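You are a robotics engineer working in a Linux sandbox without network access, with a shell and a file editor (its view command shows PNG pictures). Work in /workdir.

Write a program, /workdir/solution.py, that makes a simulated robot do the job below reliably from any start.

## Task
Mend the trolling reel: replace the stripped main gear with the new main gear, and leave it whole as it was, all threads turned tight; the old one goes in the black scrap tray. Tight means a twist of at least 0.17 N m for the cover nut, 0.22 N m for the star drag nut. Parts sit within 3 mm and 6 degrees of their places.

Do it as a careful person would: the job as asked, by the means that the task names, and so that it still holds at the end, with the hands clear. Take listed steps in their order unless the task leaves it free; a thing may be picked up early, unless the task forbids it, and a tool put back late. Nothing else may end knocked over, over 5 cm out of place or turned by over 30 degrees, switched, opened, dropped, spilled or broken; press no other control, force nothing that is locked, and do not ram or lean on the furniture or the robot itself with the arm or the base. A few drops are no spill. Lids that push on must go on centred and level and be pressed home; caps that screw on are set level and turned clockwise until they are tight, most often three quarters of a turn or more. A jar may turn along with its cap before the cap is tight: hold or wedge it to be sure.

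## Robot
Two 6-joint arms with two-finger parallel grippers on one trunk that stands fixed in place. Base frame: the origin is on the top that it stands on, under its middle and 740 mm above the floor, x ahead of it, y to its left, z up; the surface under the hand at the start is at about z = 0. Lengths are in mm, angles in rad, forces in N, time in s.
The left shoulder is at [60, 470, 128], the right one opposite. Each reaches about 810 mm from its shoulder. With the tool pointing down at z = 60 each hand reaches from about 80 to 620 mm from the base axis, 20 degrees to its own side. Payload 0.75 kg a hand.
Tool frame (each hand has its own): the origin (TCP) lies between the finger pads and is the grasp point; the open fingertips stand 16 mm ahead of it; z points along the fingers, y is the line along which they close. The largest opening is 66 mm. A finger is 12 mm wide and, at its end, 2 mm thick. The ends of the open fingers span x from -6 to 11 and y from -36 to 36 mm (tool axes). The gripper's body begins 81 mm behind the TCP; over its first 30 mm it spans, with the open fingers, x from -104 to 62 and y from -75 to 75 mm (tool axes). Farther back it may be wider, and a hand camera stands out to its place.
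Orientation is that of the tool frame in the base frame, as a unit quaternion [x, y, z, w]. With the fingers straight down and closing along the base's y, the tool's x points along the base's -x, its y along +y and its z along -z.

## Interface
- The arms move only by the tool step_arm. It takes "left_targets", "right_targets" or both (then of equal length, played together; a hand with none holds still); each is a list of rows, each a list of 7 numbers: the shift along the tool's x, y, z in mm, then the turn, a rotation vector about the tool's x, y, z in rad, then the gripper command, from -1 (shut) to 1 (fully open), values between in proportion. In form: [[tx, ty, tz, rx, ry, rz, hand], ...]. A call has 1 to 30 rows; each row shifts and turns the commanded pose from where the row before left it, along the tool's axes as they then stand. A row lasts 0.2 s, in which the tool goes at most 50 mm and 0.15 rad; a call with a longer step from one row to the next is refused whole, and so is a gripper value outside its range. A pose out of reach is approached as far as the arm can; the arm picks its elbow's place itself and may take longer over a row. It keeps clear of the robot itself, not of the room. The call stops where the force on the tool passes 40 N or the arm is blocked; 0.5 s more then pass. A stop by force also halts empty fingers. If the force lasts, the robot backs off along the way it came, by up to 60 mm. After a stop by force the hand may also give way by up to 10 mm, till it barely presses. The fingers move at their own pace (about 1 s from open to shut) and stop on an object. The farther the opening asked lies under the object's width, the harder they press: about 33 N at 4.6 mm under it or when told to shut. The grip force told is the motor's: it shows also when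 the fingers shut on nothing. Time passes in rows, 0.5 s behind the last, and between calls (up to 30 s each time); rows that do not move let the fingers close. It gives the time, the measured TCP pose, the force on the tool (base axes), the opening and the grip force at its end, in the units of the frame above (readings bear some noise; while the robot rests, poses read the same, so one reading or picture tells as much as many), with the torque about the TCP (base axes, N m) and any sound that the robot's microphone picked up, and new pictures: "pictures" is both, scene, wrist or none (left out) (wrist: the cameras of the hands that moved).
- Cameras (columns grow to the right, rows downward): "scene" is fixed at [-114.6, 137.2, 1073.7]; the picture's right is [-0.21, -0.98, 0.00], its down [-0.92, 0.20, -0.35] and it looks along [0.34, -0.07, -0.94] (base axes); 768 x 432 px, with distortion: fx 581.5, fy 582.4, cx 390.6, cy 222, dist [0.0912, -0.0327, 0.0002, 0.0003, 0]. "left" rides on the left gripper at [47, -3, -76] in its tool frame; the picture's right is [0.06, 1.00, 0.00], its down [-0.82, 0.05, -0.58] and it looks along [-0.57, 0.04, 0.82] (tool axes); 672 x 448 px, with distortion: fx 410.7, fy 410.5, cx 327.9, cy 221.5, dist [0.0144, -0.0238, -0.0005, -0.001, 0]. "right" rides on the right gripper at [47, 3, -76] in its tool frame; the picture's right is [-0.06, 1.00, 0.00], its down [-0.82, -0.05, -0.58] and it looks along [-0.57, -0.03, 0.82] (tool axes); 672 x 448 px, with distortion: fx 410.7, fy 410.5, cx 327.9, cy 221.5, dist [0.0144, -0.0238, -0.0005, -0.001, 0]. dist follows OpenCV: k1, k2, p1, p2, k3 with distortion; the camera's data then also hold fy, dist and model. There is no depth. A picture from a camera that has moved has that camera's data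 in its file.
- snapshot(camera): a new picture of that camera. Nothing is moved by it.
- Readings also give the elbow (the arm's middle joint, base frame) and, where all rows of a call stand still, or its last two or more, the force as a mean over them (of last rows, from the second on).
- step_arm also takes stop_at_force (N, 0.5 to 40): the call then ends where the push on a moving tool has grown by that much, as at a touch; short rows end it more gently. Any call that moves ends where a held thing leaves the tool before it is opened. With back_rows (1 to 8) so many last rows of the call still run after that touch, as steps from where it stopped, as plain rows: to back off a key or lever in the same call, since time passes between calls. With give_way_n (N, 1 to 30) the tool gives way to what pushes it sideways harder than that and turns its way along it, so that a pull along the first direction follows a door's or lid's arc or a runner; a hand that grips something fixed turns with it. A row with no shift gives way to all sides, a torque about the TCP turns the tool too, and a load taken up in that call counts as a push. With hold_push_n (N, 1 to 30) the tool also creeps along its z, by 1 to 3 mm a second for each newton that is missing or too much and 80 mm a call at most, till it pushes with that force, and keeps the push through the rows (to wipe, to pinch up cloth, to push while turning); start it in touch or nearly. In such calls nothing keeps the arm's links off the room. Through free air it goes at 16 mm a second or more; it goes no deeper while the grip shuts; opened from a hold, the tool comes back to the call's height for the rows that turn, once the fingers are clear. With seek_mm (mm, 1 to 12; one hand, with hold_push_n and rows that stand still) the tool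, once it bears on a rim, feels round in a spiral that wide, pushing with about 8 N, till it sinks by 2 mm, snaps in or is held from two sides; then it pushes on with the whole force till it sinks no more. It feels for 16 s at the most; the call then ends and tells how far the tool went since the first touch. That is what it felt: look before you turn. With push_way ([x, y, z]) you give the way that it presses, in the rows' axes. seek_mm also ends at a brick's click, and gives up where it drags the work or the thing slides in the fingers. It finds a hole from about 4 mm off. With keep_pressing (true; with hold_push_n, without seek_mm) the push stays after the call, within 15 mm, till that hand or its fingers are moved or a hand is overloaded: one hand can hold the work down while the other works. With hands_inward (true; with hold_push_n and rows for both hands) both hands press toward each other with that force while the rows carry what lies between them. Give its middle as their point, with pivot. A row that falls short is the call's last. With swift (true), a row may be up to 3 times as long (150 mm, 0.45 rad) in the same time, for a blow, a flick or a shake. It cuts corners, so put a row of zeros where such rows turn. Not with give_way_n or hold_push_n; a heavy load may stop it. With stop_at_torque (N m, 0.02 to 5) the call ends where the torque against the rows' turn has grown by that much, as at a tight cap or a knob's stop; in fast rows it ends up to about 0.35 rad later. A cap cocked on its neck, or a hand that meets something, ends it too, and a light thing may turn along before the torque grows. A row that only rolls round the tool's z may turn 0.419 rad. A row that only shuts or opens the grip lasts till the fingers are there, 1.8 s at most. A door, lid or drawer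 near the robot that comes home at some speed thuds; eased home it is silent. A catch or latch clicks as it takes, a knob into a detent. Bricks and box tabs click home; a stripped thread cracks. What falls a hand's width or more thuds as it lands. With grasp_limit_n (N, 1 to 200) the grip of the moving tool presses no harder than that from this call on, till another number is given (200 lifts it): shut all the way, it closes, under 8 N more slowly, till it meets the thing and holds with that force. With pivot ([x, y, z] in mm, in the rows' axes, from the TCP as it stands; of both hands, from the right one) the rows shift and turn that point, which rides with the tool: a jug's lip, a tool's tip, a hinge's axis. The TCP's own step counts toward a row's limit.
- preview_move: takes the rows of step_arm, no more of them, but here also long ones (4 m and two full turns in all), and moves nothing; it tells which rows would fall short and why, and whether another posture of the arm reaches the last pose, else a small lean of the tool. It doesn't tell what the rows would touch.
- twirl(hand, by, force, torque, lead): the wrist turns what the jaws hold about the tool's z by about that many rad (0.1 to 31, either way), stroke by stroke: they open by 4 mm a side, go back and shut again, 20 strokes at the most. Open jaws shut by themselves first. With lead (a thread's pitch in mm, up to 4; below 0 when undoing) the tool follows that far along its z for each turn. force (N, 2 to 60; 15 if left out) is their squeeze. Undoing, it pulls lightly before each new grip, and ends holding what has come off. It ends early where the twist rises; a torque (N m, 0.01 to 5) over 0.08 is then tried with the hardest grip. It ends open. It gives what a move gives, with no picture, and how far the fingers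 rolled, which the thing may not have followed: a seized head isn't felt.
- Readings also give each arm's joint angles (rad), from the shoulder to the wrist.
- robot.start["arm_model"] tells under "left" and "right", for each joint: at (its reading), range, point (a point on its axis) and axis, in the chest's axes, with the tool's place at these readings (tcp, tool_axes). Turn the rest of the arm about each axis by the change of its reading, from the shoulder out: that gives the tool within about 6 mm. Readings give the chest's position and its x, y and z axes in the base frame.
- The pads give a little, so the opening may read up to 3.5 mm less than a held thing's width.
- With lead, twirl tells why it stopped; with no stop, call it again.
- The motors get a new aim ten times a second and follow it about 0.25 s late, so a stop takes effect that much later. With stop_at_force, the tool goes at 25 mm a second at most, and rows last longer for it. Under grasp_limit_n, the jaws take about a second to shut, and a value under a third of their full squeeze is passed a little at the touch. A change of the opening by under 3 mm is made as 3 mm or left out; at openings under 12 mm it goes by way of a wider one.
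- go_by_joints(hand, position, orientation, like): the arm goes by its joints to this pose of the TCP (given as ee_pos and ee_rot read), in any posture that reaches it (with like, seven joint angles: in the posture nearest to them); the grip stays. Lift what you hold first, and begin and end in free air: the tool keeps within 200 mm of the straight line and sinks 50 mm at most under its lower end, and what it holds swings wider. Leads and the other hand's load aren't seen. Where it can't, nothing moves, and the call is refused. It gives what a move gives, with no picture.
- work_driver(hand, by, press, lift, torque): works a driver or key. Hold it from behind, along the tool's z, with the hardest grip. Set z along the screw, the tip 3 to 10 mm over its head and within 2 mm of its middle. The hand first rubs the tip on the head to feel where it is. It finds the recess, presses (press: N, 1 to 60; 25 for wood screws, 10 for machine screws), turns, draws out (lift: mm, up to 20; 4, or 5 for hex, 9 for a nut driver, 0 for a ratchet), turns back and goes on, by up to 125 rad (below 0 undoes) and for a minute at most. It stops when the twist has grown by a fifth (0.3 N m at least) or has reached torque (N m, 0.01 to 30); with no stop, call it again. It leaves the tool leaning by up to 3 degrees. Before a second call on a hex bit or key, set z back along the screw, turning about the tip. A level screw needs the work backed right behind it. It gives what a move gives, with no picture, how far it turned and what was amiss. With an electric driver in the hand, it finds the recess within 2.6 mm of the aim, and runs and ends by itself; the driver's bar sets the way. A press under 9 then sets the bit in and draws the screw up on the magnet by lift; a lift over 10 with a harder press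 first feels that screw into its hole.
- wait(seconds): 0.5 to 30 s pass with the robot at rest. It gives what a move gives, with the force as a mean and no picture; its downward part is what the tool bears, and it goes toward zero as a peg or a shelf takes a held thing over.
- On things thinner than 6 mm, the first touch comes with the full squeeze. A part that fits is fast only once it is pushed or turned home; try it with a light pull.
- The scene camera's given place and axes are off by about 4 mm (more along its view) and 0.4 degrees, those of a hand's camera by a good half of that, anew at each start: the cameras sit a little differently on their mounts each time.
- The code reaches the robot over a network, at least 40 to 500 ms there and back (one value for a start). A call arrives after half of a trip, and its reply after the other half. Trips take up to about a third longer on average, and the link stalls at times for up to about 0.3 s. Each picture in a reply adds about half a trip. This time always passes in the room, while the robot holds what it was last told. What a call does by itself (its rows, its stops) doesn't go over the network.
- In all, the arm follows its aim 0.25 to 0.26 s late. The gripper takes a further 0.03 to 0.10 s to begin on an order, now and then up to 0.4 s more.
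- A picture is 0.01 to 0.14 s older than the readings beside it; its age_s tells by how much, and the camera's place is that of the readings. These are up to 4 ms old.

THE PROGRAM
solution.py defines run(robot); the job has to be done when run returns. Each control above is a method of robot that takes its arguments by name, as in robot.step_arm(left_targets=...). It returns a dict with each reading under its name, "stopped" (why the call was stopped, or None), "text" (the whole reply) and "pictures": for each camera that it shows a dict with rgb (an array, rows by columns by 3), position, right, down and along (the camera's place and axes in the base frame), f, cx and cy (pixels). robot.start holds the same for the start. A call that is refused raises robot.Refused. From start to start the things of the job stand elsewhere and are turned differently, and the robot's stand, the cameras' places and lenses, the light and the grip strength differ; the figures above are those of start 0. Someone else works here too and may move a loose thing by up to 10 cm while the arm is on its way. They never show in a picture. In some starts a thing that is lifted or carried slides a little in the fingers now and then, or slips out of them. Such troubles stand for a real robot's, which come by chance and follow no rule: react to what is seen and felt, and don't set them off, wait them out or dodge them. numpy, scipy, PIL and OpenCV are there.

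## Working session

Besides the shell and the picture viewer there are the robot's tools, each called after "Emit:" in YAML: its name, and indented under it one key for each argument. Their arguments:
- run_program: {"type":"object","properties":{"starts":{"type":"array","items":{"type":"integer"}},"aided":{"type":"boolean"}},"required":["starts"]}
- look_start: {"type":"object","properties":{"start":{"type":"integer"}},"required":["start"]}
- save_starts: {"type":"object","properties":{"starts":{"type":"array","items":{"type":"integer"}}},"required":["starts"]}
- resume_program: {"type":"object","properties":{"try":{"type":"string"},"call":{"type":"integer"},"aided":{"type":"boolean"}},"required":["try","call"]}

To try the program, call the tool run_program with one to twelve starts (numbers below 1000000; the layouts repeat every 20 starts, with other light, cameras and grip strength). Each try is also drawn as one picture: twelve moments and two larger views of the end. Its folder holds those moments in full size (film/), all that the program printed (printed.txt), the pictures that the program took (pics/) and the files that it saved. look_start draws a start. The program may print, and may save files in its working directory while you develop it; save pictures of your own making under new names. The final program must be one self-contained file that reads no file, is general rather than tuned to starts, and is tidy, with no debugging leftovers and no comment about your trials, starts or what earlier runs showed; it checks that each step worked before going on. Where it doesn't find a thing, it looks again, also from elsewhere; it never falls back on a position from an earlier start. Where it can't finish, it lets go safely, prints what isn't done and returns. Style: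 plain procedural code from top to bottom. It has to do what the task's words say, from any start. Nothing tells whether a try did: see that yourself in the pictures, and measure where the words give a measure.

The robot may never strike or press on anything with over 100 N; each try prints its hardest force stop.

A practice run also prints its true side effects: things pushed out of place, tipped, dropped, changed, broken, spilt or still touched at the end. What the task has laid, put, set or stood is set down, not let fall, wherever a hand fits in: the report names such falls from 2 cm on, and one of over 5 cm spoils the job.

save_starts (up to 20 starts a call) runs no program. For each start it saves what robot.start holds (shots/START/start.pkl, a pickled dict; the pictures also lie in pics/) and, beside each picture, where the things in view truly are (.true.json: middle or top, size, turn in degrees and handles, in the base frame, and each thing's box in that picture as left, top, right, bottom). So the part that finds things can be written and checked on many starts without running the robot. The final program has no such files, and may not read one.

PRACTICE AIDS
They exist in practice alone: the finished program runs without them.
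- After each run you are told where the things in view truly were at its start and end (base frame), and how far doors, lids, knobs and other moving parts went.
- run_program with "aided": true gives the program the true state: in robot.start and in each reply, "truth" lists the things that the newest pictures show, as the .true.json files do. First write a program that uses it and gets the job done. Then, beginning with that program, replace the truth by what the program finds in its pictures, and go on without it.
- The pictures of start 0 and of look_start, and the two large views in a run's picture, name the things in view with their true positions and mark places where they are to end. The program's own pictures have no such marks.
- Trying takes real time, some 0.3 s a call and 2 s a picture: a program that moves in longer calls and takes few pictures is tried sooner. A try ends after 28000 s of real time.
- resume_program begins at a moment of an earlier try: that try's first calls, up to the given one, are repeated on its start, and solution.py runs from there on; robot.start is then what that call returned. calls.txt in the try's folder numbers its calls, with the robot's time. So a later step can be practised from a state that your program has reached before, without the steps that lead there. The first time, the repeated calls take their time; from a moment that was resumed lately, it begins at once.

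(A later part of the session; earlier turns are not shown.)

View /workdir/v/a.png

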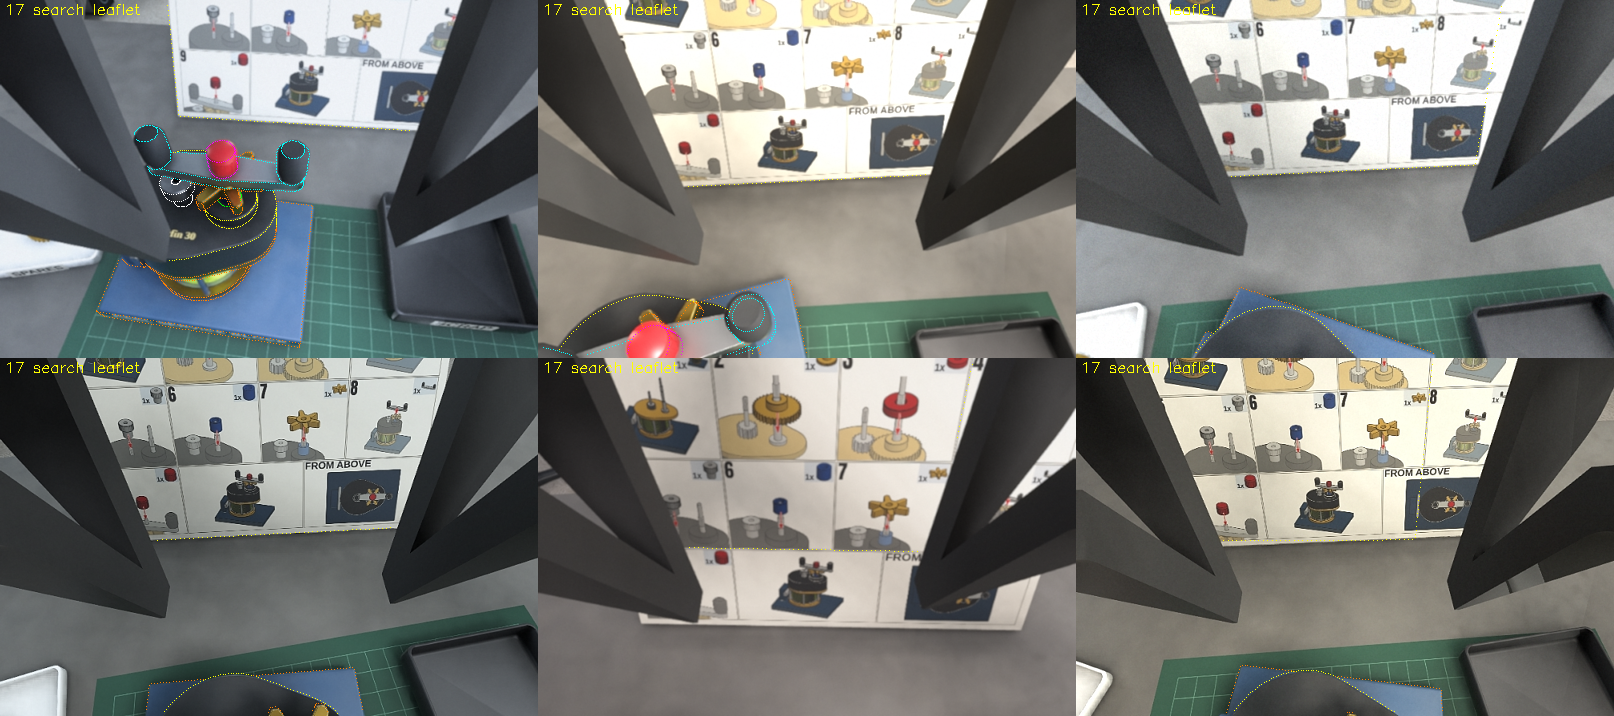

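```bash
cd /workdir/dev; ls -la; wc -l geo.py kin.py hand.py parts.py ctl.py see.py plan.py find.py work.py harness.py main.py; cat b.sh rb.sh build.sh
```

```text
total 424
drwxr-xr-x  3 agent agent  4096 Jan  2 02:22 .
drwxr-xr-x 10 agent agent  4096 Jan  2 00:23 ..
-rwxr-xr-x  1 agent agent   212 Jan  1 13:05 b.sh
-rwxr-xr-x  1 agent agent   132 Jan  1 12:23 build.sh
-rw-r--r--  1 agent agent  2861 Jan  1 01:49 bundle.py
-rw-r--r--  1 agent agent  1030 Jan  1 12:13 c1.py
-rw-r--r--  1 agent agent  1206 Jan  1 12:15 c2.py
-rw-r--r--  1 agent agent  1106 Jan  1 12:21 c3.py
-rw-r--r--  1 agent agent  2716 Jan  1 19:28 c4.py
-rw-r--r--  1 agent agent  2410 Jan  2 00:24 c5.py
-rw-r--r--  1 agent agent  1812 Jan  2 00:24 c6.py
-rw-r--r--  1 agent agent   833 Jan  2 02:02 c7.py
-rw-r--r--  1 agent agent  1250 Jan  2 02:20 c8.py
-rwxr-xr-x  1 agent agent   316 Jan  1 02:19 ck.sh
-rw-r--r--  1 agent agent 11531 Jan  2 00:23 ctl.py
-rw-r--r--  1 agent agent   241 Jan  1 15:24 ed.py
-rwxr-xr-x  1 agent agent   240 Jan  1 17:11 ev.sh
-rw-r--r--  1 agent agent  2110 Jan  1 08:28 f1.py
-rw-r--r--  1 agent agent  1226 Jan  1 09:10 f2.py
-rw-r--r--  1 agent agent  1017 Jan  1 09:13 f3.py
-rw-r--r--  1 agent agent  1207 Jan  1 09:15 f4.py
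-rw-r--r--  1 agent agent   454 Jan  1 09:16 f5.py
-rw-r--r--  1 agent agent   749 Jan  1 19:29 f6.py
-rw-r--r--  1 agent agent   532 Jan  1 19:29 f7.py
-rw-r--r--  1 agent agent   809 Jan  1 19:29 f8.py
-rw-r--r--  1 agent agent   605 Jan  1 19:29 f9.py
-rw-r--r--  1 agent agent 11398 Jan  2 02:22 find.py
-rw-r--r--  1 agent agent  1118 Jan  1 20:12 g1.py
-rw-r--r--  1 agent agent 12081 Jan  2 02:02 geo.py
-rw-r--r--  1 agent agent  1922 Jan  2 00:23 hand.py
-rw-r--r--  1 agent agent  2757 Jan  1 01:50 handeye.pkl
-rw-r--r--  1 agent agent  4522 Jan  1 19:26 harness.py
-rw-r--r--  1 agent agent  1826 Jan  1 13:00 kin.py
-rwxr-xr-x  1 agent agent   285 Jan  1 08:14 lg.sh
-rw-r--r--  1 agent agent  5490 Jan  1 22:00 main.py
-rw-r--r--  1 agent agent  1046 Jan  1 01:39 mont.py
drwxr-xr-x  3 agent agent  4096 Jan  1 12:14 old
-rw-r--r--  1 agent agent    45 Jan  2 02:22 only2.py
-rw-r--r--  1 agent agent  1467 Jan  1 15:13 p1.py
-rw-r--r--  1 agent agent  1445 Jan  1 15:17 p2.py
-rw-r--r--  1 agent agent   541 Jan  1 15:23 p3.py
-rw-r--r--  1 agent agent  7961 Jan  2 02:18 parts.py
-rw-r--r--  1 agent agent 10515 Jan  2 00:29 plan.py
-rw-r--r--  1 agent agent 17386 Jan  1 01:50 poses0.pkl
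-rw-r--r--  1 agent agent 18395 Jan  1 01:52 poses1.pkl
-rw-r--r--  1 agent agent 18395 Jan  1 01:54 poses2.pkl
-rwxr-xr-x  1 agent agent   226 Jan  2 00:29 rb.sh
-rw-r--r--  1 agent agent   333 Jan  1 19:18 real.py
-rw-r--r--  1 agent agent   638 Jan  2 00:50 rs.py
-rw-r--r--  1 agent agent  2067 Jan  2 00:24 s1.py
-rw-r--r--  1 agent agent   932 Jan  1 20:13 s2.py
-rw-r--r--  1 agent agent  1135 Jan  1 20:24 s3.py
-rw-r--r--  1 agent agent   976 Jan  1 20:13 s4.py
-rw-r--r--  1 agent agent   626 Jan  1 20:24 s5.py
-rw-r--r--  1 agent agent  1252 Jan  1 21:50 s6.py
-rw-r--r--  1 agent agent  1833 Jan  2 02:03 s7.py
-rw-r--r--  1 agent agent    65 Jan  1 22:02 sab.py
-rw-r--r--  1 agent agent   671 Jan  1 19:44 sab2.py
-rw-r--r--  1 agent agent 10893 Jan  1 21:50 see.py
-rw-r--r--  1 agent agent   620 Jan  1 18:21 st1.py
-rw-r--r--  1 agent agent  1310 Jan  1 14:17 t1.py
-rw-r--r--  1 agent agent   914 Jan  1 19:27 t10.py
-rw-r--r--  1 agent agent  1414 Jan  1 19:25 t2.py
-rw-r--r--  1 agent agent   537 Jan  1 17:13 t3.py
-rw-r--r--  1 agent agent  1745 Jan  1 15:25 t4.py
-rw-r--r--  1 agent agent   413 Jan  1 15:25 t5.py
-rw-r--r--  1 agent agent   974 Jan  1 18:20 t6.py
-rw-r--r--  1 agent agent  1339 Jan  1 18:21 t7.py
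-rw-r--r--  1 agent agent   820 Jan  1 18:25 t8.py
-rw-r--r--  1 agent agent   584 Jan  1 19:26 t9.py
-rw-r--r--  1 agent agent  1879 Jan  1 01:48 util.py
-rw-r--r--  1 agent agent  1533 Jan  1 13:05 vw.py
-rw-r--r--  1 agent agent 14220 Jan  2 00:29 work.py
-rw-r--r--  1 agent agent   989 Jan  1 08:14 y1.py
-rw-r--r--  1 agent agent  4568 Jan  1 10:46 y2.py
-rw-r--r--  1 agent agent   996 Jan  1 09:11 y3.py
-rw-r--r--  1 agent agent  1090 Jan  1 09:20 y4.py
  286 geo.py
   45 kin.py
   44 hand.py
  120 parts.py
  270 ctl.py
  209 see.py
  206 plan.py
  221 find.py
  330 work.py
   68 harness.py
  136 main.py
 1935 total
#!/bin/bash
cd /workdir/dev; ./build.sh geo.py kin.py hand.py parts.py ctl.py see.py plan.py find.py work.py harness.py ${MAIN:-main.py} $EXTRA; [ -n "$1" ] && ./ck.sh $1 $2; python3 -m py_compile ../solution.py
#!/bin/bash
# rb.sh RUN NAME X Y CALL [MORE]
cd /workdir/dev; EXTRA=rs.py ./b.sh $1 $((10#$(ls ../runs/$1/ck_* | tail -1 | sed 's/.*ck_//; s/.pkl//'))); echo "LOST = ('$2', ($3, $4, 20), $5); MORE = ${6:-1}" >> ../solution.py
#!/bin/bash
cd /workdir/dev; cat "$@" | grep -v -E '^from (geo|kin|hand|util|ctl|parts|see|work|find|plan) import' > ../solution.py
```

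```bash
cd /workdir/dev; cat find.py
```

```text
from plan import *


# ---------------------------------------------------------------- searching for things

LOOKOUT = 285.0
HINT, LIKELY, SURE = 0.12, 0.24, 0.35  # scores of a search
SWEEP = ((300, -520), (230, -280), (230, -40), (230, 230), (300, 500))


def resting(name, solids, tilt, yaw):
    """The pose in which a thing, tilted by that many degrees, rests on z = 0 with its middle over the origin."""
    T = frame(yaw=yaw) @ twist([0, 0, 0, np.radians(tilt), 0, 0]) @ frame(yaw=ROLLS.get((name, tilt), 0))
    low, high = bounds(solids, T)
    return frame((-(low[0] + high[0]) / 2, -(low[1] + high[1]) / 2, -low[2])) @ T


def places(known, name, near, reach, step):
    """Points round near on which a thing may rest: on the table, and for a part also on the known things and along its shaft."""
    p = grid(reach, step) + (*near[:2], 0)
    p = p[(p[:, 0] > -120) & (p[:, 0] < 620) & (np.abs(p[:, 1]) < 720)]
    if name not in PARTS:
        return p
    sky = np.array([*near[:2], 1e5])
    p[:, 2] = sky[2] * (1 - np.minimum(depth_along([(solids, frame(-sky) @ T) for solids, T in known], p - sky), 1))
    seat = PARTS[name]['seat']
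    middle = np.mean(bounds(SHAPES[name], seat), 0)
    shaft = apply(known[0][1], [(*middle[:2], z) for z in np.arange(seat[2, 3], shaft_top(name) + step, step)])
    return np.vstack([p, shaft[np.linalg.norm(shaft[:, :2] - near[:2], axis=1) < reach]])


def rough_matches(cam, solids, name, spots, spread, step):
    """Poses at the spots in which a thing, lying in any of its ways, suits the picture best; no two of them alike."""
    (tint, rests), view, size = LOOKS[name], inv(cam['T']), np.ptp(bounds(solids, frame()), axis=0).max()
    cells = np.unique(spots // (24 * step), axis=0, return_inverse=True)[1].ravel()
    matches, best = [], []
    for tilt, period in rests.items():
        for yaw in np.arange(0, np.radians(period) + 1e-3, min(4 * step / size, 0.4)) - np.radians(period) / 2:
            R = resting(name, solids, tilt, yaw)
            for at in (spots[cells == cell] for cell in set(cells)):
                scores = scan(cam, solids, view @ frame(at.mean(0)) @ R, (at - at.mean(0)) @ view[:3, :3].T, spread, tint=tint)
                matches.append((scores.max(), frame(at[scores.argmax()]) @ R))
    for _, P in sorted(matches, key=first, reverse=True):
        if len(best) < 12 and all(np.linalg.norm(gap(P, Q) * (1, 1, 1, 40, 40, 40)) > 12 for Q in best):
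            best.append(P)
    return best


def odds_of(job, name, solids, P):
    """How credible it is that a part lies at P, from 0 to 1."""
    known, part = things(job, job['right']), [(solids, P)]
    doubts = ((0.0, collide(part, job['fixed'], -6)),
              (0.4, in_the_air(job, solids, P)),
              (0.5, sunk(solids, inv(known[0][1]) @ P, SHAPES['reel'][0]) > 8),
              (0.7, collide(part, known[1:], -6)),  # these may have been pushed aside
              (0.7, P[2, 2] < -0.9 and name not in ('nut', 'cover')))  # an underside has fewer edges to fit
    return np.prod([odds for odds, holds in doubts if holds])


def search(cam, job, name, near, reach):
    """Looks over a picture for a thing within reach of near. Gives (score, pose) of what may be it, the best first."""
    def judged(P, tilt, odds=1.0):
        P, fit = fit_lying(cam, solids, P, others, tilt, WIDE if spread > 4 else NEAR)
        odds *= odds_of(job, name, solids, P) if known else 1
        return odds * fit * scan(cam, solids, view @ P, np.zeros((1, 3)), 2, others, LOOKS[name][0])[0], P

    view, pixel = inv(cam['T']), np.linalg.norm(cam['T'][:3, 3] - near) / cam['f']
    solids = reel_shape(job) if name == 'reel' else (FAR_SHAPES if pixel > 0.7 else NEAR_SHAPES)[name]
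    known = [] if name == 'reel' else things(job, job['right'])
    others = cam['hand'] + [(shape, view @ T) for shape, T in known + job['fixed']]
    size = np.ptp(bounds(solids, frame()), axis=0)
    spread = int(np.clip(size.max() / pixel / 30, 3, 8))
    spots = places(known, name, near, reach, spread * pixel)
    p = apply(view, spots + (0, 0, size.min() / 2))
    shown = in_view(cam, p) & (p[:, 2] > 50)
    spots = spots[shown][depth_along(others if name in PARTS else [], p[shown]) > 1 - size.min() / p[shown, 2]]
    found = [judged(P, 0.06 if name in PARTS else 0.005) for P in rough_matches(cam, solids, name, spots, spread, spread * pixel)]
    if name in ('crank', 'star', 'cover'):  # these are wide enough to lie propped up on something
        found += [judged(judged(P, 0.3)[1], 0.3, 0.9) for _, P in sorted(found, key=first)[-5:]]
    found.sort(key=first, reverse=True)
    dbg('search', name, *['%.2f %s %d;' % (s, P[:3, 3].round(), np.degrees(np.arccos(min(1, P[2, 2])))) for s, P in found[:3]], 'cpu', round(time.process_time()))  #D
    keep(cam, job, job['right'], 'search ' + name, [(name, view @ P) for _, P in found[:1]], near=near, reach=reach)  #D
    return found


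def arm_for(job, p):
    return job['left' if p[1] > 110 else 'right']


def other_arm(job, arm):
    return job['left' if arm is job['right'] else 'right']


def take_turn(robot, job, arm):
    """Makes way for an arm and, if it hasn't yet, lets it learn its errors from the reel."""
    go_home(robot, other_arm(job, arm))
    if job['right']['calibrated'] and not arm['calibrated']:
        arm['reel'] = job['right']['reel']
        calibrate(robot, job, arm)


def calibrate(robot, job, arm):
    """Looks at the reel from several sides, to learn where it stands and how the arm's readings err."""
    views = (((15, -35, 262), -0.9), ((20, 0, 255), 0), ((15, 20, 255), 0.7), ((0, -30, 245), -1.5))
    good = 0
    rise_to(robot, arm, 245)
    for n, (p, turn) in enumerate(views):
        side = frame() if arm['side'] == 'right' else frame((-40, 0, 0), np.pi)
        move(robot, arm, arm['reel'] @ side @ down(p, np.pi + turn))
        if n == 0:
            feel_slack(robot, arm)
        good += see_reel(robot, job, arm, moved=1.5 if good else 12)
    dbg('errors', np.degrees(arm['errors'][:6]), arm['errors'][6:9], arm['reel'][:3, 3])  #D
    if good < 3:
        raise Trouble('the reel is not where it was seen')
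    arm['calibrated'] = True


def view_of(robot, job, p, turn, lowest=LOOKOUT):
    """A picture of the place p, looking that far off the arm's own way, from as low down to lowest as there is room."""
    arm = arm_for(job, p)
    take_turn(robot, job, arm)
    arm['grip'] = OPEN
    for z in (*np.arange(p[2] + lowest, 245, 40), LOOKOUT):
        T = within_reach(arm, frame((*p[:2], z), bearing(arm, p) + turn) @ down((47 - 0.36 * (z + 76 - p[2]), 0, 0), 0))
        if T is None:
            continue
        if z < LOOKOUT and has_room(job, arm, T, OPEN, 25):
            travel(robot, job, arm, T)
            break
        if z == LOOKOUT and not collide([(HOUSING, T)], job['fixed'] + job['barred'], 10):
            rise_to(robot, arm, 245)
            move(robot, arm, T)
    return look(robot, arm)


def views(robot, job, name):
    """Pictures in which to search, each with the place and reach to search: round where the thing was last,
    then from the scene camera, then all over the table."""
    turns = (0, 1.5, -1.5, 2.7)
    if name in job['last']:
        for turn in turns:
            yield view_of(robot, job, job['last'][name] * (1, 1, 0.5), turn), job['last'][name] * (1, 1, 0), 260
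    go_home(robot, job['left'])
    go_home(robot, job['right'])
    cam = dict(robot.snapshot(camera='scene')['pictures']['scene'], hand=[])
    yield dict(cam, T=camera_pose(cam)), np.array([250.0, 0, 0]), 700 if name in PARTS else 480
    for turn in turns[:3]:
        for x, y in sorted(SWEEP, key=lambda p: abs(p[1] - (230 if name == 'new' else -100))):
            yield view_of(robot, job, np.array([x, y, 0.0]), turn), np.array([x, y, 0.0]), 260


def find_reel(robot, job, name):
    """Finds the reel and, unless it stands where it was known to stand, has the right arm learn its errors from it."""
    right = job['right']
    for cam, near, reach in views(robot, job, name):
        for score, P in search(cam, job, name, near, reach)[:1]:
            if score > 0.2 and right['calibrated'] and np.linalg.norm(gap(P, right['reel']) * (1, 1, 0, 0, 0, 100)) < 16:
                return None
            if score > 0.2:
                right['reel'] = job['left']['reel'] = frame((*P[:2, 3], 0), yaw_of(P))
                right['calibrated'] = job['left']['calibrated'] = False
                take_turn(robot, job, right)
                try:
                    return calibrate(robot, job, right)
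                except Trouble:
                    pass
    raise Trouble('the reel is nowhere to be seen')


def find_leaflet(robot, job, name):
    """Notes where the leaflet stands, if there is one, so as to keep clear of it. A hand's camera has the last word."""
    for cam, near, reach in views(robot, job, name):
        for hint, P in search(cam, job, name, near, reach)[:1]:
            if hint > HINT:
                p = apply(P, (-130, 0, 0))
                cam = view_of(robot, job, p, yaw_of(P) - bearing(arm_for(job, p), p))
                for score, Q in search(cam, job, name, P[:3, 3], 260)[:1]:
                    if score > LIKELY:
                        dbg('LEAFLET', apply(Q, (96.5, 0, 0)), np.degrees(yaw_of(Q)), tr(NAMES['leaflet']))  #D
                        return job['fixed'].append((LEAFLET_STAND, levelled(Q)))
    return None


def look_closely(robot, job, name, p):
    """Searches for a thing at p from close by, and from several sides unless it is plain at once."""
    found, size = [], np.ptp(bounds(SHAPES[name], frame()), axis=0).max()
    for turn in (0.8, -0.8, 0):
        if not any(score > SURE for score, _ in found):
            found += search(view_of(robot, job, p, turn, max(100, 1.4 * size)), job, name, p, 50)
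    return found


def locate(robot, job, name):
    """Finds a thing, makes sure of it from close by, and notes it as lying or as being on its shaft."""
    hints, found = [], []
    checked = [np.full(3, np.inf)]
    for cam, near, reach in views(robot, job, name):
        hints += [(score, np.mean(bounds(SHAPES[name], P), 0)) for score, P in search(cam, job, name, near, reach) if score > HINT]
        for _ in range(2):
            hints = [(score, p) for score, p in hints if np.linalg.norm(p - checked, axis=1).min() > 30]
            if hints:
                checked.append(max(hints, key=first)[1])
                found += look_closely(robot, job, name, checked[-1])
            if any(score > SURE for score, _ in found):
                return note_place(job, name, max(found, key=first)[1])
    if any(score > LIKELY for score, _ in found):
        return note_place(job, name, max(found, key=first)[1])
    raise Trouble('the %s is nowhere to be seen' % TITLES[name])


def note_place(job, name, P):
    job['last'].pop(name, None)
    on = inv(job['right']['reel']) @ P
    off = (on - PARTS[name]['seat'])[:3, 3] if name in PARTS else None
    dbg('LOCATED', name, P[:3, 3], P[:3, 2], 'truth', tr(NAMES[name]))  #D
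    if name in PARTS and np.hypot(*off[:2]) < 5 and off[2] > -5 and on[2, 2] > 0.93:
        period = PARTS[name]['period']
        job['on'][name] = frame((*PARTS[name]['seat'][:2, 3], on[2, 3]), wrap(yaw_of(on), period) if period else 0)
    else:
        job['lying'][name] = levelled(P) if P[2, 2] > 0.98 else P
```

```bash
cd /workdir/dev; cat geo.py kin.py hand.py parts.py
```

```text
from itertools import product
from operator import itemgetter

import cv2
import numpy as np
from scipy.spatial import ConvexHull
from scipy.spatial.transform import Rotation as Rot


def frame(p=(0, 0, 0), yaw=0.0):
    T = np.eye(4)
    T[:2, :2] = [[np.cos(yaw), -np.sin(yaw)], [np.sin(yaw), np.cos(yaw)]]
    T[:3, 3] = p
    return T


def twist(v):
    T = np.eye(4)
    T[:3, :3] = Rot.from_rotvec(v[3:]).as_matrix()
    T[:3, 3] = v[:3]
    return T


def untwist(T):
    return np.r_[T[:3, 3], Rot.from_matrix(T[:3, :3]).as_rotvec()]


inv = np.linalg.inv
first = itemgetter(0)


def yaw_of(T):
    return np.arctan2(T[1, 0], T[0, 0])


def apply(T, p):
    return np.asarray(p, float) @ T[:3, :3].T + T[:3, 3]


def ring(r, z, x=0.0, y=0.0, n=48):
    a = np.arange(n) * 2 * np.pi / n
    return np.c_[x + r * np.cos(a), y + r * np.sin(a), np.full(n, float(z))]


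def solid(points, spacing=1.5, seen=True):
    points = np.asarray(points, float)
    hull = ConvexHull(points)
    eq = hull.equations
    rows = []
    for f, corners in enumerate(hull.simplices):
        for k, g in enumerate(hull.neighbors[f]):
            if seen and g > f and eq[f, :3] @ eq[g, :3] < 0.99999:
                a, b = points[np.delete(corners, k)]
                length = np.linalg.norm(b - a)
                n = max(1, round(length / spacing))
                for s in (np.arange(n) + 0.5) / n:
                    rows.append(np.r_[a + s * (b - a), (b - a) / n, eq[f, :3], eq[g, :3], eq[f, :3] @ eq[g, :3] < 0.8])
    middle = (points.max(0) + points.min(0)) / 2
    return dict(points=points[hull.vertices], planes=np.unique(eq.round(6), axis=0), edges=np.reshape(rows, (-1, 13)),
                middle=middle, radius=np.linalg.norm(points - middle, axis=1).max())


def lathe(profile, x=0.0, y=0.0, **options):
    return solid(np.vstack([ring(r, z, x, y) for r, z in profile]), **options)


def prism(outline, z0, z1, **options):
    return solid([(x, y, z) for x, y in outline for z in (z0, z1)], **options)


def box(x0, x1, y0, y1, z0, z1, **options):
    return prism([(x0, y0), (x1, y0), (x1, y1), (x0, y1)], z0, z1, **options)


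def mark(r, z, x=0.0, y=0.0, up=1):
    p = ring(r, z, x, y, 32)
    step = (np.roll(p, -1, 0) - np.roll(p, 1, 0)) / 2
    return dict(points=p, planes=None, edges=np.c_[p, step, np.tile([0, 0, up, 0, 0, up, 1], (32, 1))])


def placed(solids, T):
    out = []
    for s in solids:
        e, R = s['edges'], T[:3, :3]
        s = dict(s, points=apply(T, s['points']), edges=np.c_[apply(T, e[:, :3]), e[:, 3:6] @ R.T, e[:, 6:9] @ R.T, e[:, 9:12] @ R.T, e[:, 12]])
        if s['planes'] is not None:
            normals = s['planes'][:, :3] @ R.T
            s.update(planes=np.c_[normals, s['planes'][:, 3] - normals @ T[:3, 3]], middle=apply(T, s['middle']))
        out.append(s)
    return out


def bounds(solids, T):
    p = apply(T, np.vstack([s['points'] for s in solids]))
    return p.min(0), p.max(0)


def touch(a, b, T, margin):
    """Whether the solid a, at T in the frame of b, comes closer to b than margin. The cheap tests come first."""
    if np.linalg.norm(apply(T, a['middle']) - b['middle']) > a['radius'] + b['radius'] + margin:
        return False
    for c, d, P in ((a, b, T), (b, a, inv(T))):
        if (apply(P, c['points']) @ d['planes'][:, :3].T + d['planes'][:, 3]).min(0).max() > margin:
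            return False
    differences = (apply(T, a['points'])[:, None] - b['points']).reshape(-1, 3)
    return ConvexHull(differences, qhull_options='QJ').equations[:, 3].max() <= margin


def collide(these, those, margin):
    """Whether any solids of two lists of (solids, pose) come closer than margin."""
    for (A, P), (B, Q) in product(these, those):
        T = inv(Q) @ P
        if any(touch(a, b, T, margin) for a, b in product(A, B) if a['planes'] is not None and b['planes'] is not None):
            return True
    return False


def sunk(solids, T, body):
    """How deep the corners of solids at T lie in another solid."""
    p = apply(T, np.vstack([s['points'] for s in solids]))
    return -(p @ body['planes'][:, :3].T + body['planes'][:, 3]).max(1).min()


def project(cam, p):
    z = np.maximum(p[:, 2], 1.0)
    x, y = p[:, 0] / z, p[:, 1] / z
    k1, k2, p1, p2, k3 = cam['dist']
    r2 = np.minimum(x * x + y * y, 1.3)
    s = 1 + r2 * (k1 + r2 * (k2 + r2 * k3))
    return np.c_[cam['f'] * (x * s + 2 * p1 * x * y + p2 * (r2 + 2 * x * x)) + cam['cx'],
                 cam['fy'] * (y * s + p1 * (r2 + 2 * y * y) + 2 * p2 * x * y) + cam['cy']]


def in_view(cam, p, margin=0):
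    uv = project(cam, p)
    return (p[:, 2] > 20) & (uv > margin).all(1) & (uv < np.subtract(cam['rgb'].shape[1::-1], 1 + margin)).all(1)


def camera_pose(pic):
    T = np.eye(4)
    T[:3, :3] = Rot.from_matrix(np.c_[pic['right'], pic['down'], pic['along']]).as_matrix()
    T[:3, 3] = pic['position']
    return T


def depth_along(items, d, shrink=0.0):
    """items: (solids, pose in the camera's frame). Least multiple of each ray d at which it meets a solid."""
    best = np.full(len(d), np.inf)
    for solids, T in items:
        eye, way = inv(T)[:3, 3], d @ T[:3, :3]
        unit = way / np.linalg.norm(way, axis=1, keepdims=True)
        for s in solids:
            if s['planes'] is None:
                continue
            off = s['middle'] - eye
            near = np.flatnonzero(off @ off - np.maximum(unit @ off, 0) ** 2 < s['radius'] ** 2)
            gap = -(s['planes'][:, :3] @ eye + s['planes'][:, 3]) - shrink
            rate = way[near] @ s['planes'][:, :3].T
            t = gap / np.where(np.abs(rate) < 1e-9, 1e-9, rate)
            enter = np.where(rate < -1e-9, t, 0).max(1, initial=0)
            leave = np.where(rate >= -1e-9, t, np.inf).min(1, initial=np.inf)
            best[near] = np.minimum(best[near], np.where(enter < leave, enter, np.inf))
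    return best


def visible_edges(cam, solids, T, others=(), margin=3):
    """Points and steps (own frame) of the edges of solids at T that the camera sees."""
    e = np.vstack([s['edges'] for s in solids])
    view = inv(T)[:3, 3] - e[:, :3]
    a, b = (view * e[:, 6:9]).sum(1) > 0, (view * e[:, 9:12]).sum(1) > 0
    e = e[(a != b) | (a & (e[:, 12] > 0))]
    e = e[in_view(cam, apply(T, e[:, :3]), margin)]
    e = e[depth_along([(solids, T), *others], apply(T, e[:, :3]), 0.12) > 1]
    return e[:, :3], e[:, 3:6]


def edge_image(cam):
    if 'edge' not in cam:
        cam['edge'] = cv2.GaussianBlur(np.log(cam['rgb'].astype(np.float32) + 25), (0, 0), 0.7)
    return cam['edge']


def edge_peaks(cam, uv, normal, reach):
    """Offsets along each normal at which the picture has an edge running the same way, and their strengths (0 to 1)."""
    s = np.arange(-reach - 2, reach + 3, dtype=np.float32)
    along = normal[:, ::-1] * (1, -1)
    grid = (uv[:, None, None] + s[None, None, :, None] * normal[:, None, None]
            + np.array([-1.5, 0, 1.5])[None, :, None, None] * along[:, None, None]).astype(np.float32)
    values = cv2.remap(edge_image(cam), grid.reshape(len(uv), -1, 2), None, cv2.INTER_LINEAR,
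                       borderMode=cv2.BORDER_REPLICATE).reshape(len(uv), 3, len(s), 3)
    line = values.mean(1)
    g = np.linalg.norm(line[:, 2:] - line[:, :-2], axis=2) / 2
    cross = np.linalg.norm(values[:, 2, 2:-2] - values[:, 0, 2:-2], axis=2) / 3
    a, b, c = g[:, :-2], g[:, 1:-1], g[:, 2:]
    offset = s[2:-2] + np.clip(0.5 * (a - c) / np.minimum(a - 2 * b + c, -1e-6), -0.5, 0.5)
    strength = ((b >= a) & (b > c)) * b ** 4 / (b ** 4 + 0.035 ** 4) * (0.5 + 0.5 * np.minimum(b / 0.2, 1)) / (1 + (cross / (0.45 * b + 1e-6)) ** 4)
    return offset, strength


def image_normals(cam, p, step):
    uv = project(cam, p)
    t = project(cam, p + step) - uv
    length = np.linalg.norm(t, axis=1) + 1e-9
    return uv, t[:, ::-1] * (-1, 1) / length[:, None], np.minimum(length / 5, 1)


def edge_misses(cam, p, step, sigma):
    """For edge points p (camera frame): normals, the way to the picture's edge in px, and weights."""
    uv, normal, share = image_normals(cam, p, step)
    offset, strength = edge_peaks(cam, uv, normal, int(2.5 * sigma) + 2)
    w = strength * np.exp(-0.5 * (offset / sigma) ** 2)
    total = w.sum(1) + 1e-9
    return uv, normal, (w * offset).sum(1) / total, share * total / (total + 0.15), share


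def edge_maps(cam, spread):
    """For 12 directions, how well each pixel lies on an edge with that normal, beyond the clutter round it."""
    if ('maps', spread) not in cam:
        gx, gy = (cv2.Sobel(edge_image(cam), cv2.CV_32F, dx, 1 - dx) / 8 for dx in (1, 0))
        xx, xy, yy = (gx * gx).sum(2), (gx * gy).sum(2), (gy * gy).sum(2)
        strength, angle = (xx + yy) / (xx + yy + 0.035 ** 2), np.arctan2(2 * xy, xx - yy)
        disk = cv2.getStructuringElement(cv2.MORPH_ELLIPSE, (2 * spread - 1, 2 * spread - 1))
        maps = []
        for k in range(12):
            m = cv2.dilate((strength * np.maximum(np.cos(angle - k * np.pi / 6), 0) ** 3).astype(np.float32), disk)
            maps.append(np.pad(cv2.GaussianBlur(m, (0, 0), 0.5 * spread) - 0.6 * cv2.GaussianBlur(m, (0, 0), 6 + 2 * spread), 1))
        cam['maps', spread] = np.array(maps)
    return cam['maps', spread]


def tint_map(cam, tint):
    """1 where the picture lies between the two (hue, saturation, value) triples of tint, a half where glare hides the colour."""
    if tint not in cam:
        hsv = cv2.cvtColor(cv2.GaussianBlur(cam['rgb'].astype(np.float32) / 255, (0, 0), 0.8), cv2.COLOR_RGB2HSV)
        hsv[..., 0] = (hsv[..., 0] + 60) % 360 - 60
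        cam[tint] = np.pad(np.maximum(cv2.inRange(hsv, *tint) > 0, 0.5 * (cam['rgb'][..., :2].min(2) > 240)), 1)
    return cam[tint]


def scan(cam, solids, T, shifts, spread, others=(), tint=None):
    """How well the edges and the colour of solids match the picture at T (camera frame) after each of the shifts."""
    def pixels(p):
        uv = project(cam, (shifts[:, None] + p).reshape(-1, 3)).reshape(len(shifts), -1, 2)
        uv = np.clip(uv + 1.5, 0, np.add(cam['rgb'].shape[1::-1], 1)).astype(int)
        return uv[..., 1], uv[..., 0]

    own, step = visible_edges(cam, solids, T, others, -200)
    if len(own) < 8:
        return np.zeros(len(shifts))
    pick = np.linspace(0, len(own) - 1, min(120, len(own))).astype(int)
    p = apply(T, own[pick])
    _, normal, share = image_normals(cam, p, step[pick] @ T[:3, :3].T)
    kind = np.round(np.arctan2(normal[:, 1], normal[:, 0]) * 12 / np.pi).astype(int) % 12
    share = share / (np.bincount(kind, share)[kind] + share.sum() / 12)  # so that one long straight edge doesn't decide
    score = edge_maps(cam, spread)[(kind, *pixels(p))] @ share / share.sum()
    if not tint:
        return score
    middles = apply(T, [s['middle'] for s in solids if s['planes'] is not None])
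    nearest = middles[np.linalg.norm(p[::5, None] - middles, axis=2).argmin(1)]
    return score * tint_map(cam, tint)[pixels(0.65 * p[::5] + 0.35 * nearest)].mean(1)


def pixel_jacobian(cam, p, normal):
    """Change of the picture's position along the normal for a shift of p (camera frame)."""
    n = normal * (cam['f'], cam['fy']) / p[:, 2:]
    return np.c_[n, -(n * p[:, :2]).sum(1) / p[:, 2]]


def fit_pose(cam, solids, T, sigmas, spread, others=(), prior=None):
    """Pose of solids in the camera's frame, from T on. spread: how far it may be off (own axes, mm and rad)."""
    prior = T if prior is None else prior
    stiff = np.diag(1 / np.square(spread))
    H = stiff
    for k, sigma in enumerate(sigmas):
        if k % 3 == 0:
            own, step = visible_edges(cam, solids, T, others)
            if len(own) < 5:
                return T, 0.0, H
        p = apply(T, own)
        _, normal, miss, w, share = edge_misses(cam, p, step @ T[:3, :3].T, sigma)
        g = pixel_jacobian(cam, p, normal) @ T[:3, :3]
        J = np.c_[g, np.cross(own, g)]
        Jw = J.T * (w / max(1.5, sigma) ** 2)
        H = Jw @ J + stiff
        T = T @ twist(np.linalg.solve(H, Jw @ miss - stiff @ untwist(inv(prior) @ T)))
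    return T, w.sum() / share.sum(), H
from geo import *


# ---------------------------------------------------------------- the arms' kinematics

JOINTS = [0, 1, 3, 4, 5, 6]  # of the seven readings, those that are real joints


def chain_of(start, side):
    m = start['arm_model'][side]
    chest = np.eye(4)
    chest[:3, :3], chest[:3, 3] = np.transpose(start['chest axes']), start['chest position']
    tool = np.eye(4)
    tool[:3, :3], tool[:3, 3] = Rot.from_matrix(np.transpose(m['tool_axes'])).as_matrix(), m['tcp']
    axes = np.array(m['axis'])[JOINTS] @ chest[:3, :3].T
    return dict(at=np.array(m['at'])[JOINTS], range=np.array(m['range'])[JOINTS], tool=chest @ tool,
                points=apply(chest, np.array(m['point'])[JOINTS]), axes=axes / np.linalg.norm(axes, axis=1, keepdims=True))


def forward(chain, q):
    """The tool's pose at the joint angles q, and its Jacobian (shift of the TCP, turn) in the base frame."""
    T, points, axes = np.eye(4), [], []
    for point, axis, R in zip(chain['points'], chain['axes'], Rot.from_rotvec(chain['axes'] * (q - chain['at'])[:, None]).as_matrix()):
        points.append(apply(T, point))
        axes.append(T[:3, :3] @ axis)
        step = np.eye(4)
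        step[:3, :3], step[:3, 3] = R, point - R @ point
        T = T @ step
    T = T @ chain['tool']
    return T, np.c_[np.cross(axes, T[:3, 3] - np.array(points)), axes].T


def gap(A, B):
    """Shift and turn, in the base frame, that take pose A to pose B."""
    return np.r_[B[:3, 3] - A[:3, 3], Rot.from_matrix(B[:3, :3] @ A[:3, :3].T).as_rotvec()]


def inverse(chain, T, q):
    for _ in range(40):
        now, J = forward(chain, q)
        step = np.linalg.lstsq(J, gap(now, T), rcond=None)[0]
        q = q + step * min(1, 0.4 / (np.abs(step).max() + 1e-12))
        if np.abs(step).max() < 1e-6:
            break
    return q
from geo import *


# ---------------------------------------------------------------- the hand

OPEN = 66.0
TIP, PAD = 17.7, 3.7  # the middle of the fingertips lies at x = PAD, z = TIP in the tool's frame
DOWN = np.diag([-1.0, 1, -1, 1])


def down(p, heading):
    """The tool at p with the fingers straight down and its camera looking toward heading."""
    return frame(p, heading) @ DOWN


def fingertip(s):
    """The edges of a finger's end that the hand's camera sees. s: 1 or -1, the finger's side."""
    piece = solid([(x, s * y, 16.0) for x in (-0.3, 9.7) for y in (-0.1, 1.47)]
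                  + [(x, s * y, -12.35) for x, y in ((15.8, 2.75), (-10.65, 2.75), (15.2, 14.1), (-8.6, 14.1))], 1.0)
    e = piece['edges']
    faint = (e[:, 0] > 8.4) & (e[:, 2] < 15) & (np.abs(e[:, 4]) < 0.2 * np.abs(e[:, 5]))
    return dict(piece, planes=None, edges=e[(e[:, 2] > -11) & ~faint])


def finger(s):
    blade = solid([(x, s * y, 16.6) for x in (-1.0, 10.4) for y in (-0.6, 2.2)]
                  + [(x, s * y, -55) for x, y in ((31.4, 6), (-26.6, 6), (25.4, 34), (-22.6, 34))], seen=False)
    root = solid([(x, s * y, z) for x, z in ((32.4, -52), (37.4, -59), (37.4, -72), (11.4, -72), (11.4, -52)) for y in (4, 27)], seen=False)
    return [blade, root]


FINGERS = {s: finger(s) for s in (1, -1)}
HOUSING = [box(-108, 66, -79, 79, -245, -77, seen=False), box(30, 66, -25, 25, -81, -66, seen=False)]
MAST = [lathe([(50, 0), (50, 60)], seen=False), lathe([(28, 60), (28, 1000)], seen=False)]
BEHIND_MAST = [box(-400, 0, -30, 30, 0, 1000, seen=False)]
ARM_BASE = [lathe([(100, -128), (100, 72)], seen=False), box(-200, 0, -60, 60, -128, -50, seen=False)]  # from the shoulder


def finger_items(T, width):
    return [(FINGERS[s], T @ frame((0, s * width / 2, 0))) for s in (1, -1)]


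def fingertips(width):
    return [piece for s in (1, -1) for piece in placed([fingertip(s)], frame((0, s * width / 2, 0)))]
from hand import *


# ---------------------------------------------------------------- the reel and its parts
# The reel's frame stands on the table under the main shaft; the small threaded stub is at x = -40.
# A part's own frame lies on its underside, on the shaft that goes through it.

TURN = 2 * np.pi
PITCH, THREAD = 1.25, 8.0
SHAFT_TOP, STUB_TOP = 192.0, 143.8


def egg(z, inset=0.0, n=64):
    return np.vstack([ring(52.2 - inset, z, -40, n=n), ring(36.2 - inset, z, n=n)])


def cover_wall():
    """The side cover's wall, in convex pieces."""
    outer, inner = egg(0, 0, 24)[:, :2], egg(0, 3, 24)[:, :2]
    return [prism([*outer[ends], *inner[ends]], 0, 38, seen=False) for ends in ConvexHull(outer).simplices]


def knob(x):
    return lathe([(8.6, 10), (10, 14.7), (10, 31.9), (7.1, 35.9)], x)


def leaflet():
    """A board that leans back on a stand. Its top edge is often out of the picture, and is left out."""
    board = solid([(x + 0.51 * z, y, z) for x in (0, 1) for y in (-210, 210) for z in (0, 265)], 6)
    return dict(board, edges=board['edges'][board['edges'][:, 2] < 264])


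def across(spots, spins=range(0, 360, 15)):
    """Pinches (pose, width) across a part at each (x, z, width), with the hand turned by any of spins (degrees)."""
    return [(down((x, 0, z), np.radians(spin)), width) for (x, z, width), spin in product(spots, spins)]


def along(spots):
    """Pinches with the fingers closing along a part's z."""
    return [(down((x, 0, z), 0) @ twist([0, 0, 0, s * np.pi / 2, 0, 0]), width) for s, (x, z, width) in product((1, -1), spots)]


def part(seat, tips, width, opening, spot, turn=0.0, period=None, tight=None, pinches=(), faces=()):
    """seat: its place on the reel. tips: the fingertips' height over its underside when it is held from above.
    width, opening: of the fingers, on it and round it. spot: where it is laid aside. turn: of the hand against it.
    period: the turn after which it looks the same. tight: the twist that it needs and the twist to aim at.
    pinches: where it can be taken aslant. faces: where it can be taken if those fail."""
    return dict(seat=frame(seat), tips=tips, width=width, opening=opening, spot=np.array([*spot, 0.0]), turn=turn, period=period,
                tight=tight, pinches=pinches or across([(0, tips + 5.5, width)]), faces=faces)


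FLAT = 0.412  # the angle of the side cover's two flat sides
WALL_PINCHES = [(frame(yaw=-s * FLAT) @ down((-18, s * 34.7, 9), spin), 3) for s, spin in product((1, -1), (0, np.pi))]
GEAR_GRIPS = dict(pinches=across([(0, 15, 25.2), (0, 4, 54)]), faces=along([(19, 4, 8), (-19, 4, 8)]))
PARTS = dict(
    cap=part((0, 0, 180), 3.5, 17.6, 34, (240, -550), faces=along([(0, 9, 17.5)])),
    crank=part((0, 0, 170), 2, 21, 38, (285, -625), period=np.pi, faces=along([(14, 5.2, 8.7), (-14, 5.2, 8.7)]),
               pinches=across([(0, 5.2, 21), (46.5, 24, 19), (-46.5, 24, 19)], range(0, 360, 90))),
    star=part((0, 0, 158), 3, 37, 66, (270, -465), period=np.pi / 3, tight=(0.22, 0.40),
              pinches=across([(0, 3.5, 55), (0, 8.5, 55)], range(30, 360, 60))),
    sleeve=part((0, 0, 142), 3.5, 16.4, 34, (290, -550), faces=along([(0, 8, 15.5)])),
    nut=part((-40, 0, 130), 15.5, 22.6, 33, (340, -550), tight=(0.17, 0.30),
             pinches=across([(0, 20.5, 22.6), (0, 6, 13.8)]), faces=along([(0, 12.5, 24.5)])),
    cover=part((0, 0, 92), 41, 41, 53, (445, -590), turn=-np.pi / 2, period=TURN, faces=WALL_PINCHES),
    drum=part((0, 0, 114), 2.5, 36.6, 54, (345, -465), faces=along([(0, 5, 9.5)])),
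    old=part((0, 0, 96), 10.5, 25.2, 42, (420, -480), **GEAR_GRIPS),
    new=part((0, 0, 96), 10.5, 25.2, 42, (420, -480), **GEAR_GRIPS))
TURNING_SPOT = np.array([390.0, -500, 0])  # for a part that can't be set down upright at once
TITLES = dict(reel='reel', leaflet='leaflet', tray='scrap tray', cap='crank cap', crank='crank', star='star drag nut', sleeve='spacer sleeve',
              nut='cover nut', cover='side cover', drum='drag drum', old='stripped gear', new='new gear')

STAR_ARM = solid([(x, s * y, z) for x, y in ((0, 5.6), (26.1, 3.3), (28, 0.1)) for s in (1, -1) for z in (1.8, 11.2)])
CRANK_BAR = solid(np.vstack([ring(r, z, x) for z in (0.9, 9.6) for r, x in ((11.2, 0), (7.1, 48.2), (7.1, -48.2))]))
TRAY_WALL = box(66, 70, -67, 67, 0, 30, seen=False)
TRAY_OUTLINE = solid(np.vstack([ring(8, z, sx * half, sy * half, 12) for half, z in ((58, 0), (61, 30)) for sx in (1, -1) for sy in (1, -1)]), 3)
GEAR = [lathe([(26.8, 0), (26.8, 8)], seen=False), lathe([(13, 8), (13, 18)]), mark(5.65, 18.05), mark(5.65, -0.05, up=-1)]
SHAPES = dict(
    reel=[box(-130, 70, -75, 75, 0, 21.1, spacing=3), box(-118, -99, -25.7, 25.7, 21.1, 71.1, spacing=3),
          solid(np.vstack([egg(84.5), egg(92)]), spacing=2), lathe([(51.4, 21.1), (51.4, 31.7)], -40),
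          lathe([(42, 31.7), (42, 84.5)], -40, seen=False), lathe([(3, 170), (3, 190), (1.9, 192)]), lathe([(3.95, 92), (3.95, 170)]),
          lathe([(2.9, 108), (2.9, 142.6), (2.1, 143.8)], -40), lathe([(12, 92), (12, 108)], -40, seen=False)],
    old=GEAR, new=GEAR,
    drum=[lathe([(19, 0), (19, 10)]), mark(5.7, 10.05), mark(5.7, -0.05, up=-1)],
    cover=[solid(np.vstack([egg(0), egg(38)]), spacing=2), lathe([(21, 38), (21, 50)]), mark(4.8, 50.05), mark(4.1, 38.05, -40),
           dict(solid(np.vstack([egg(-0.05, 3), egg(1, 3)]), spacing=2), planes=None)],
    nut=[lathe([(7.6, 0), (7.6, 15)]), lathe([(12, 15), (12, 25)]), mark(3.2, 25.05), mark(3.2, -0.05, up=-1)],
    sleeve=[lathe([(9, 0), (9, 16)]), mark(4.85, 16.05), mark(4.85, -0.05, up=-1)],
    star=[s for k in range(6) for s in placed([STAR_ARM], frame(yaw=k * TURN / 6))] + [lathe([(12, 0), (12, 12)]), mark(4.1, 12.05), mark(5.2, -0.05, up=-1)],
    crank=[knob(46.5), knob(-46.5), CRANK_BAR, mark(4.3, 9.65), mark(3.15, 0.85, up=-1)],
    cap=[lathe([(9.5, 0), (9.5, 14.4), (9.2, 16.5), (2, 18)])],
    leaflet=[leaflet()],
    tray=[dict(TRAY_OUTLINE, planes=None), box(-66, 66, -66, 66, 0, 4, seen=False)]
    + [s for k in range(4) for s in placed([TRAY_WALL], frame(yaw=k * TURN / 4))])
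# From afar a gear's teeth blur into a rim. The cap's groove and bore tell its ends apart.
FAR_GEAR = [lathe([(27, 0), (27, 8)]), *GEAR[1:]]
MARKED_CAP = [lathe([(9.4, 0), (9.4, 13.4)]), lathe([(9.3, 13.4), (9.1, 16.1), (2, 18)]), mark(3.4, -0.05, up=-1)]
NEAR_SHAPES = dict(SHAPES, cap=MARKED_CAP)
FAR_SHAPES = dict(NEAR_SHAPES, old=FAR_GEAR, new=FAR_GEAR)
HOLLOW_SHAPES = dict(SHAPES, cover=cover_wall() + [solid(np.vstack([egg(35), egg(38)]), seen=False), SHAPES['cover'][1]])
LEAFLET_STAND = [solid([(x, y, z) for x, z in ((0, 0), (135, 270), (195, 0)) for y in (-220, 220)], seen=False)]

RED, BLUE = ((-20, .42, .15), (12, 1, 1)), ((205, .6, .15), (235, 1, 1))
GOLD, BROWN = ((36, .45, .15), (58, 1, 1)), ((16, .33, .15), (36, .7, 1))
WHITE = ((-60, 0, .6), (300, .25, 1))
GREY, SILVER, DARK = ((-60, 0, 0), (300, .3, 1)), ((-60, 0, .18), (300, .33, 1)), ((-60, 0, 0), (300, .3, .6))
# Each thing's colour, and the ways it can lie: its tilt, and the turn after which it then looks the same, in degrees.
LOOKS = dict(
    reel=(None, {0: 360}), leaflet=(WHITE, {0: 60}), tray=(DARK, {0: 90}), cap=(RED, {0: 0, 90: 360, 180: 0}), crank=(GREY, {0: 180, 93: 360, 180: 180}),
    star=(GOLD, {0: 60, 90: 180, 180: 60}), sleeve=(BLUE, {0: 0, 90: 180}), nut=(SILVER, {0: 0, 75: 360, 90: 360, 180: 0}), cover=(DARK, dict.fromkeys((0, 28, -28, 90, -90, 170), 360)),
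    drum=(RED, {0: 0, 90: 180}), old=(BROWN, {0: 0, 90: 360, 180: 0}), new=(GOLD, {0: 0, 90: 360, 180: 0}))
ROLLS = {('cover', 90): -FLAT, ('cover', -90): FLAT, ('cover', 170): np.pi / 2}  # about its own z, before it is tilted


def reel_shape(job, without=None):
    """The reel with the parts that are on it now."""
    return SHAPES['reel'] + [s for name, T in job['on'].items() if name != without for s in placed(SHAPES[name], T)]


def shaft_top(name):
    return STUB_TOP if name == 'nut' else SHAFT_TOP
```

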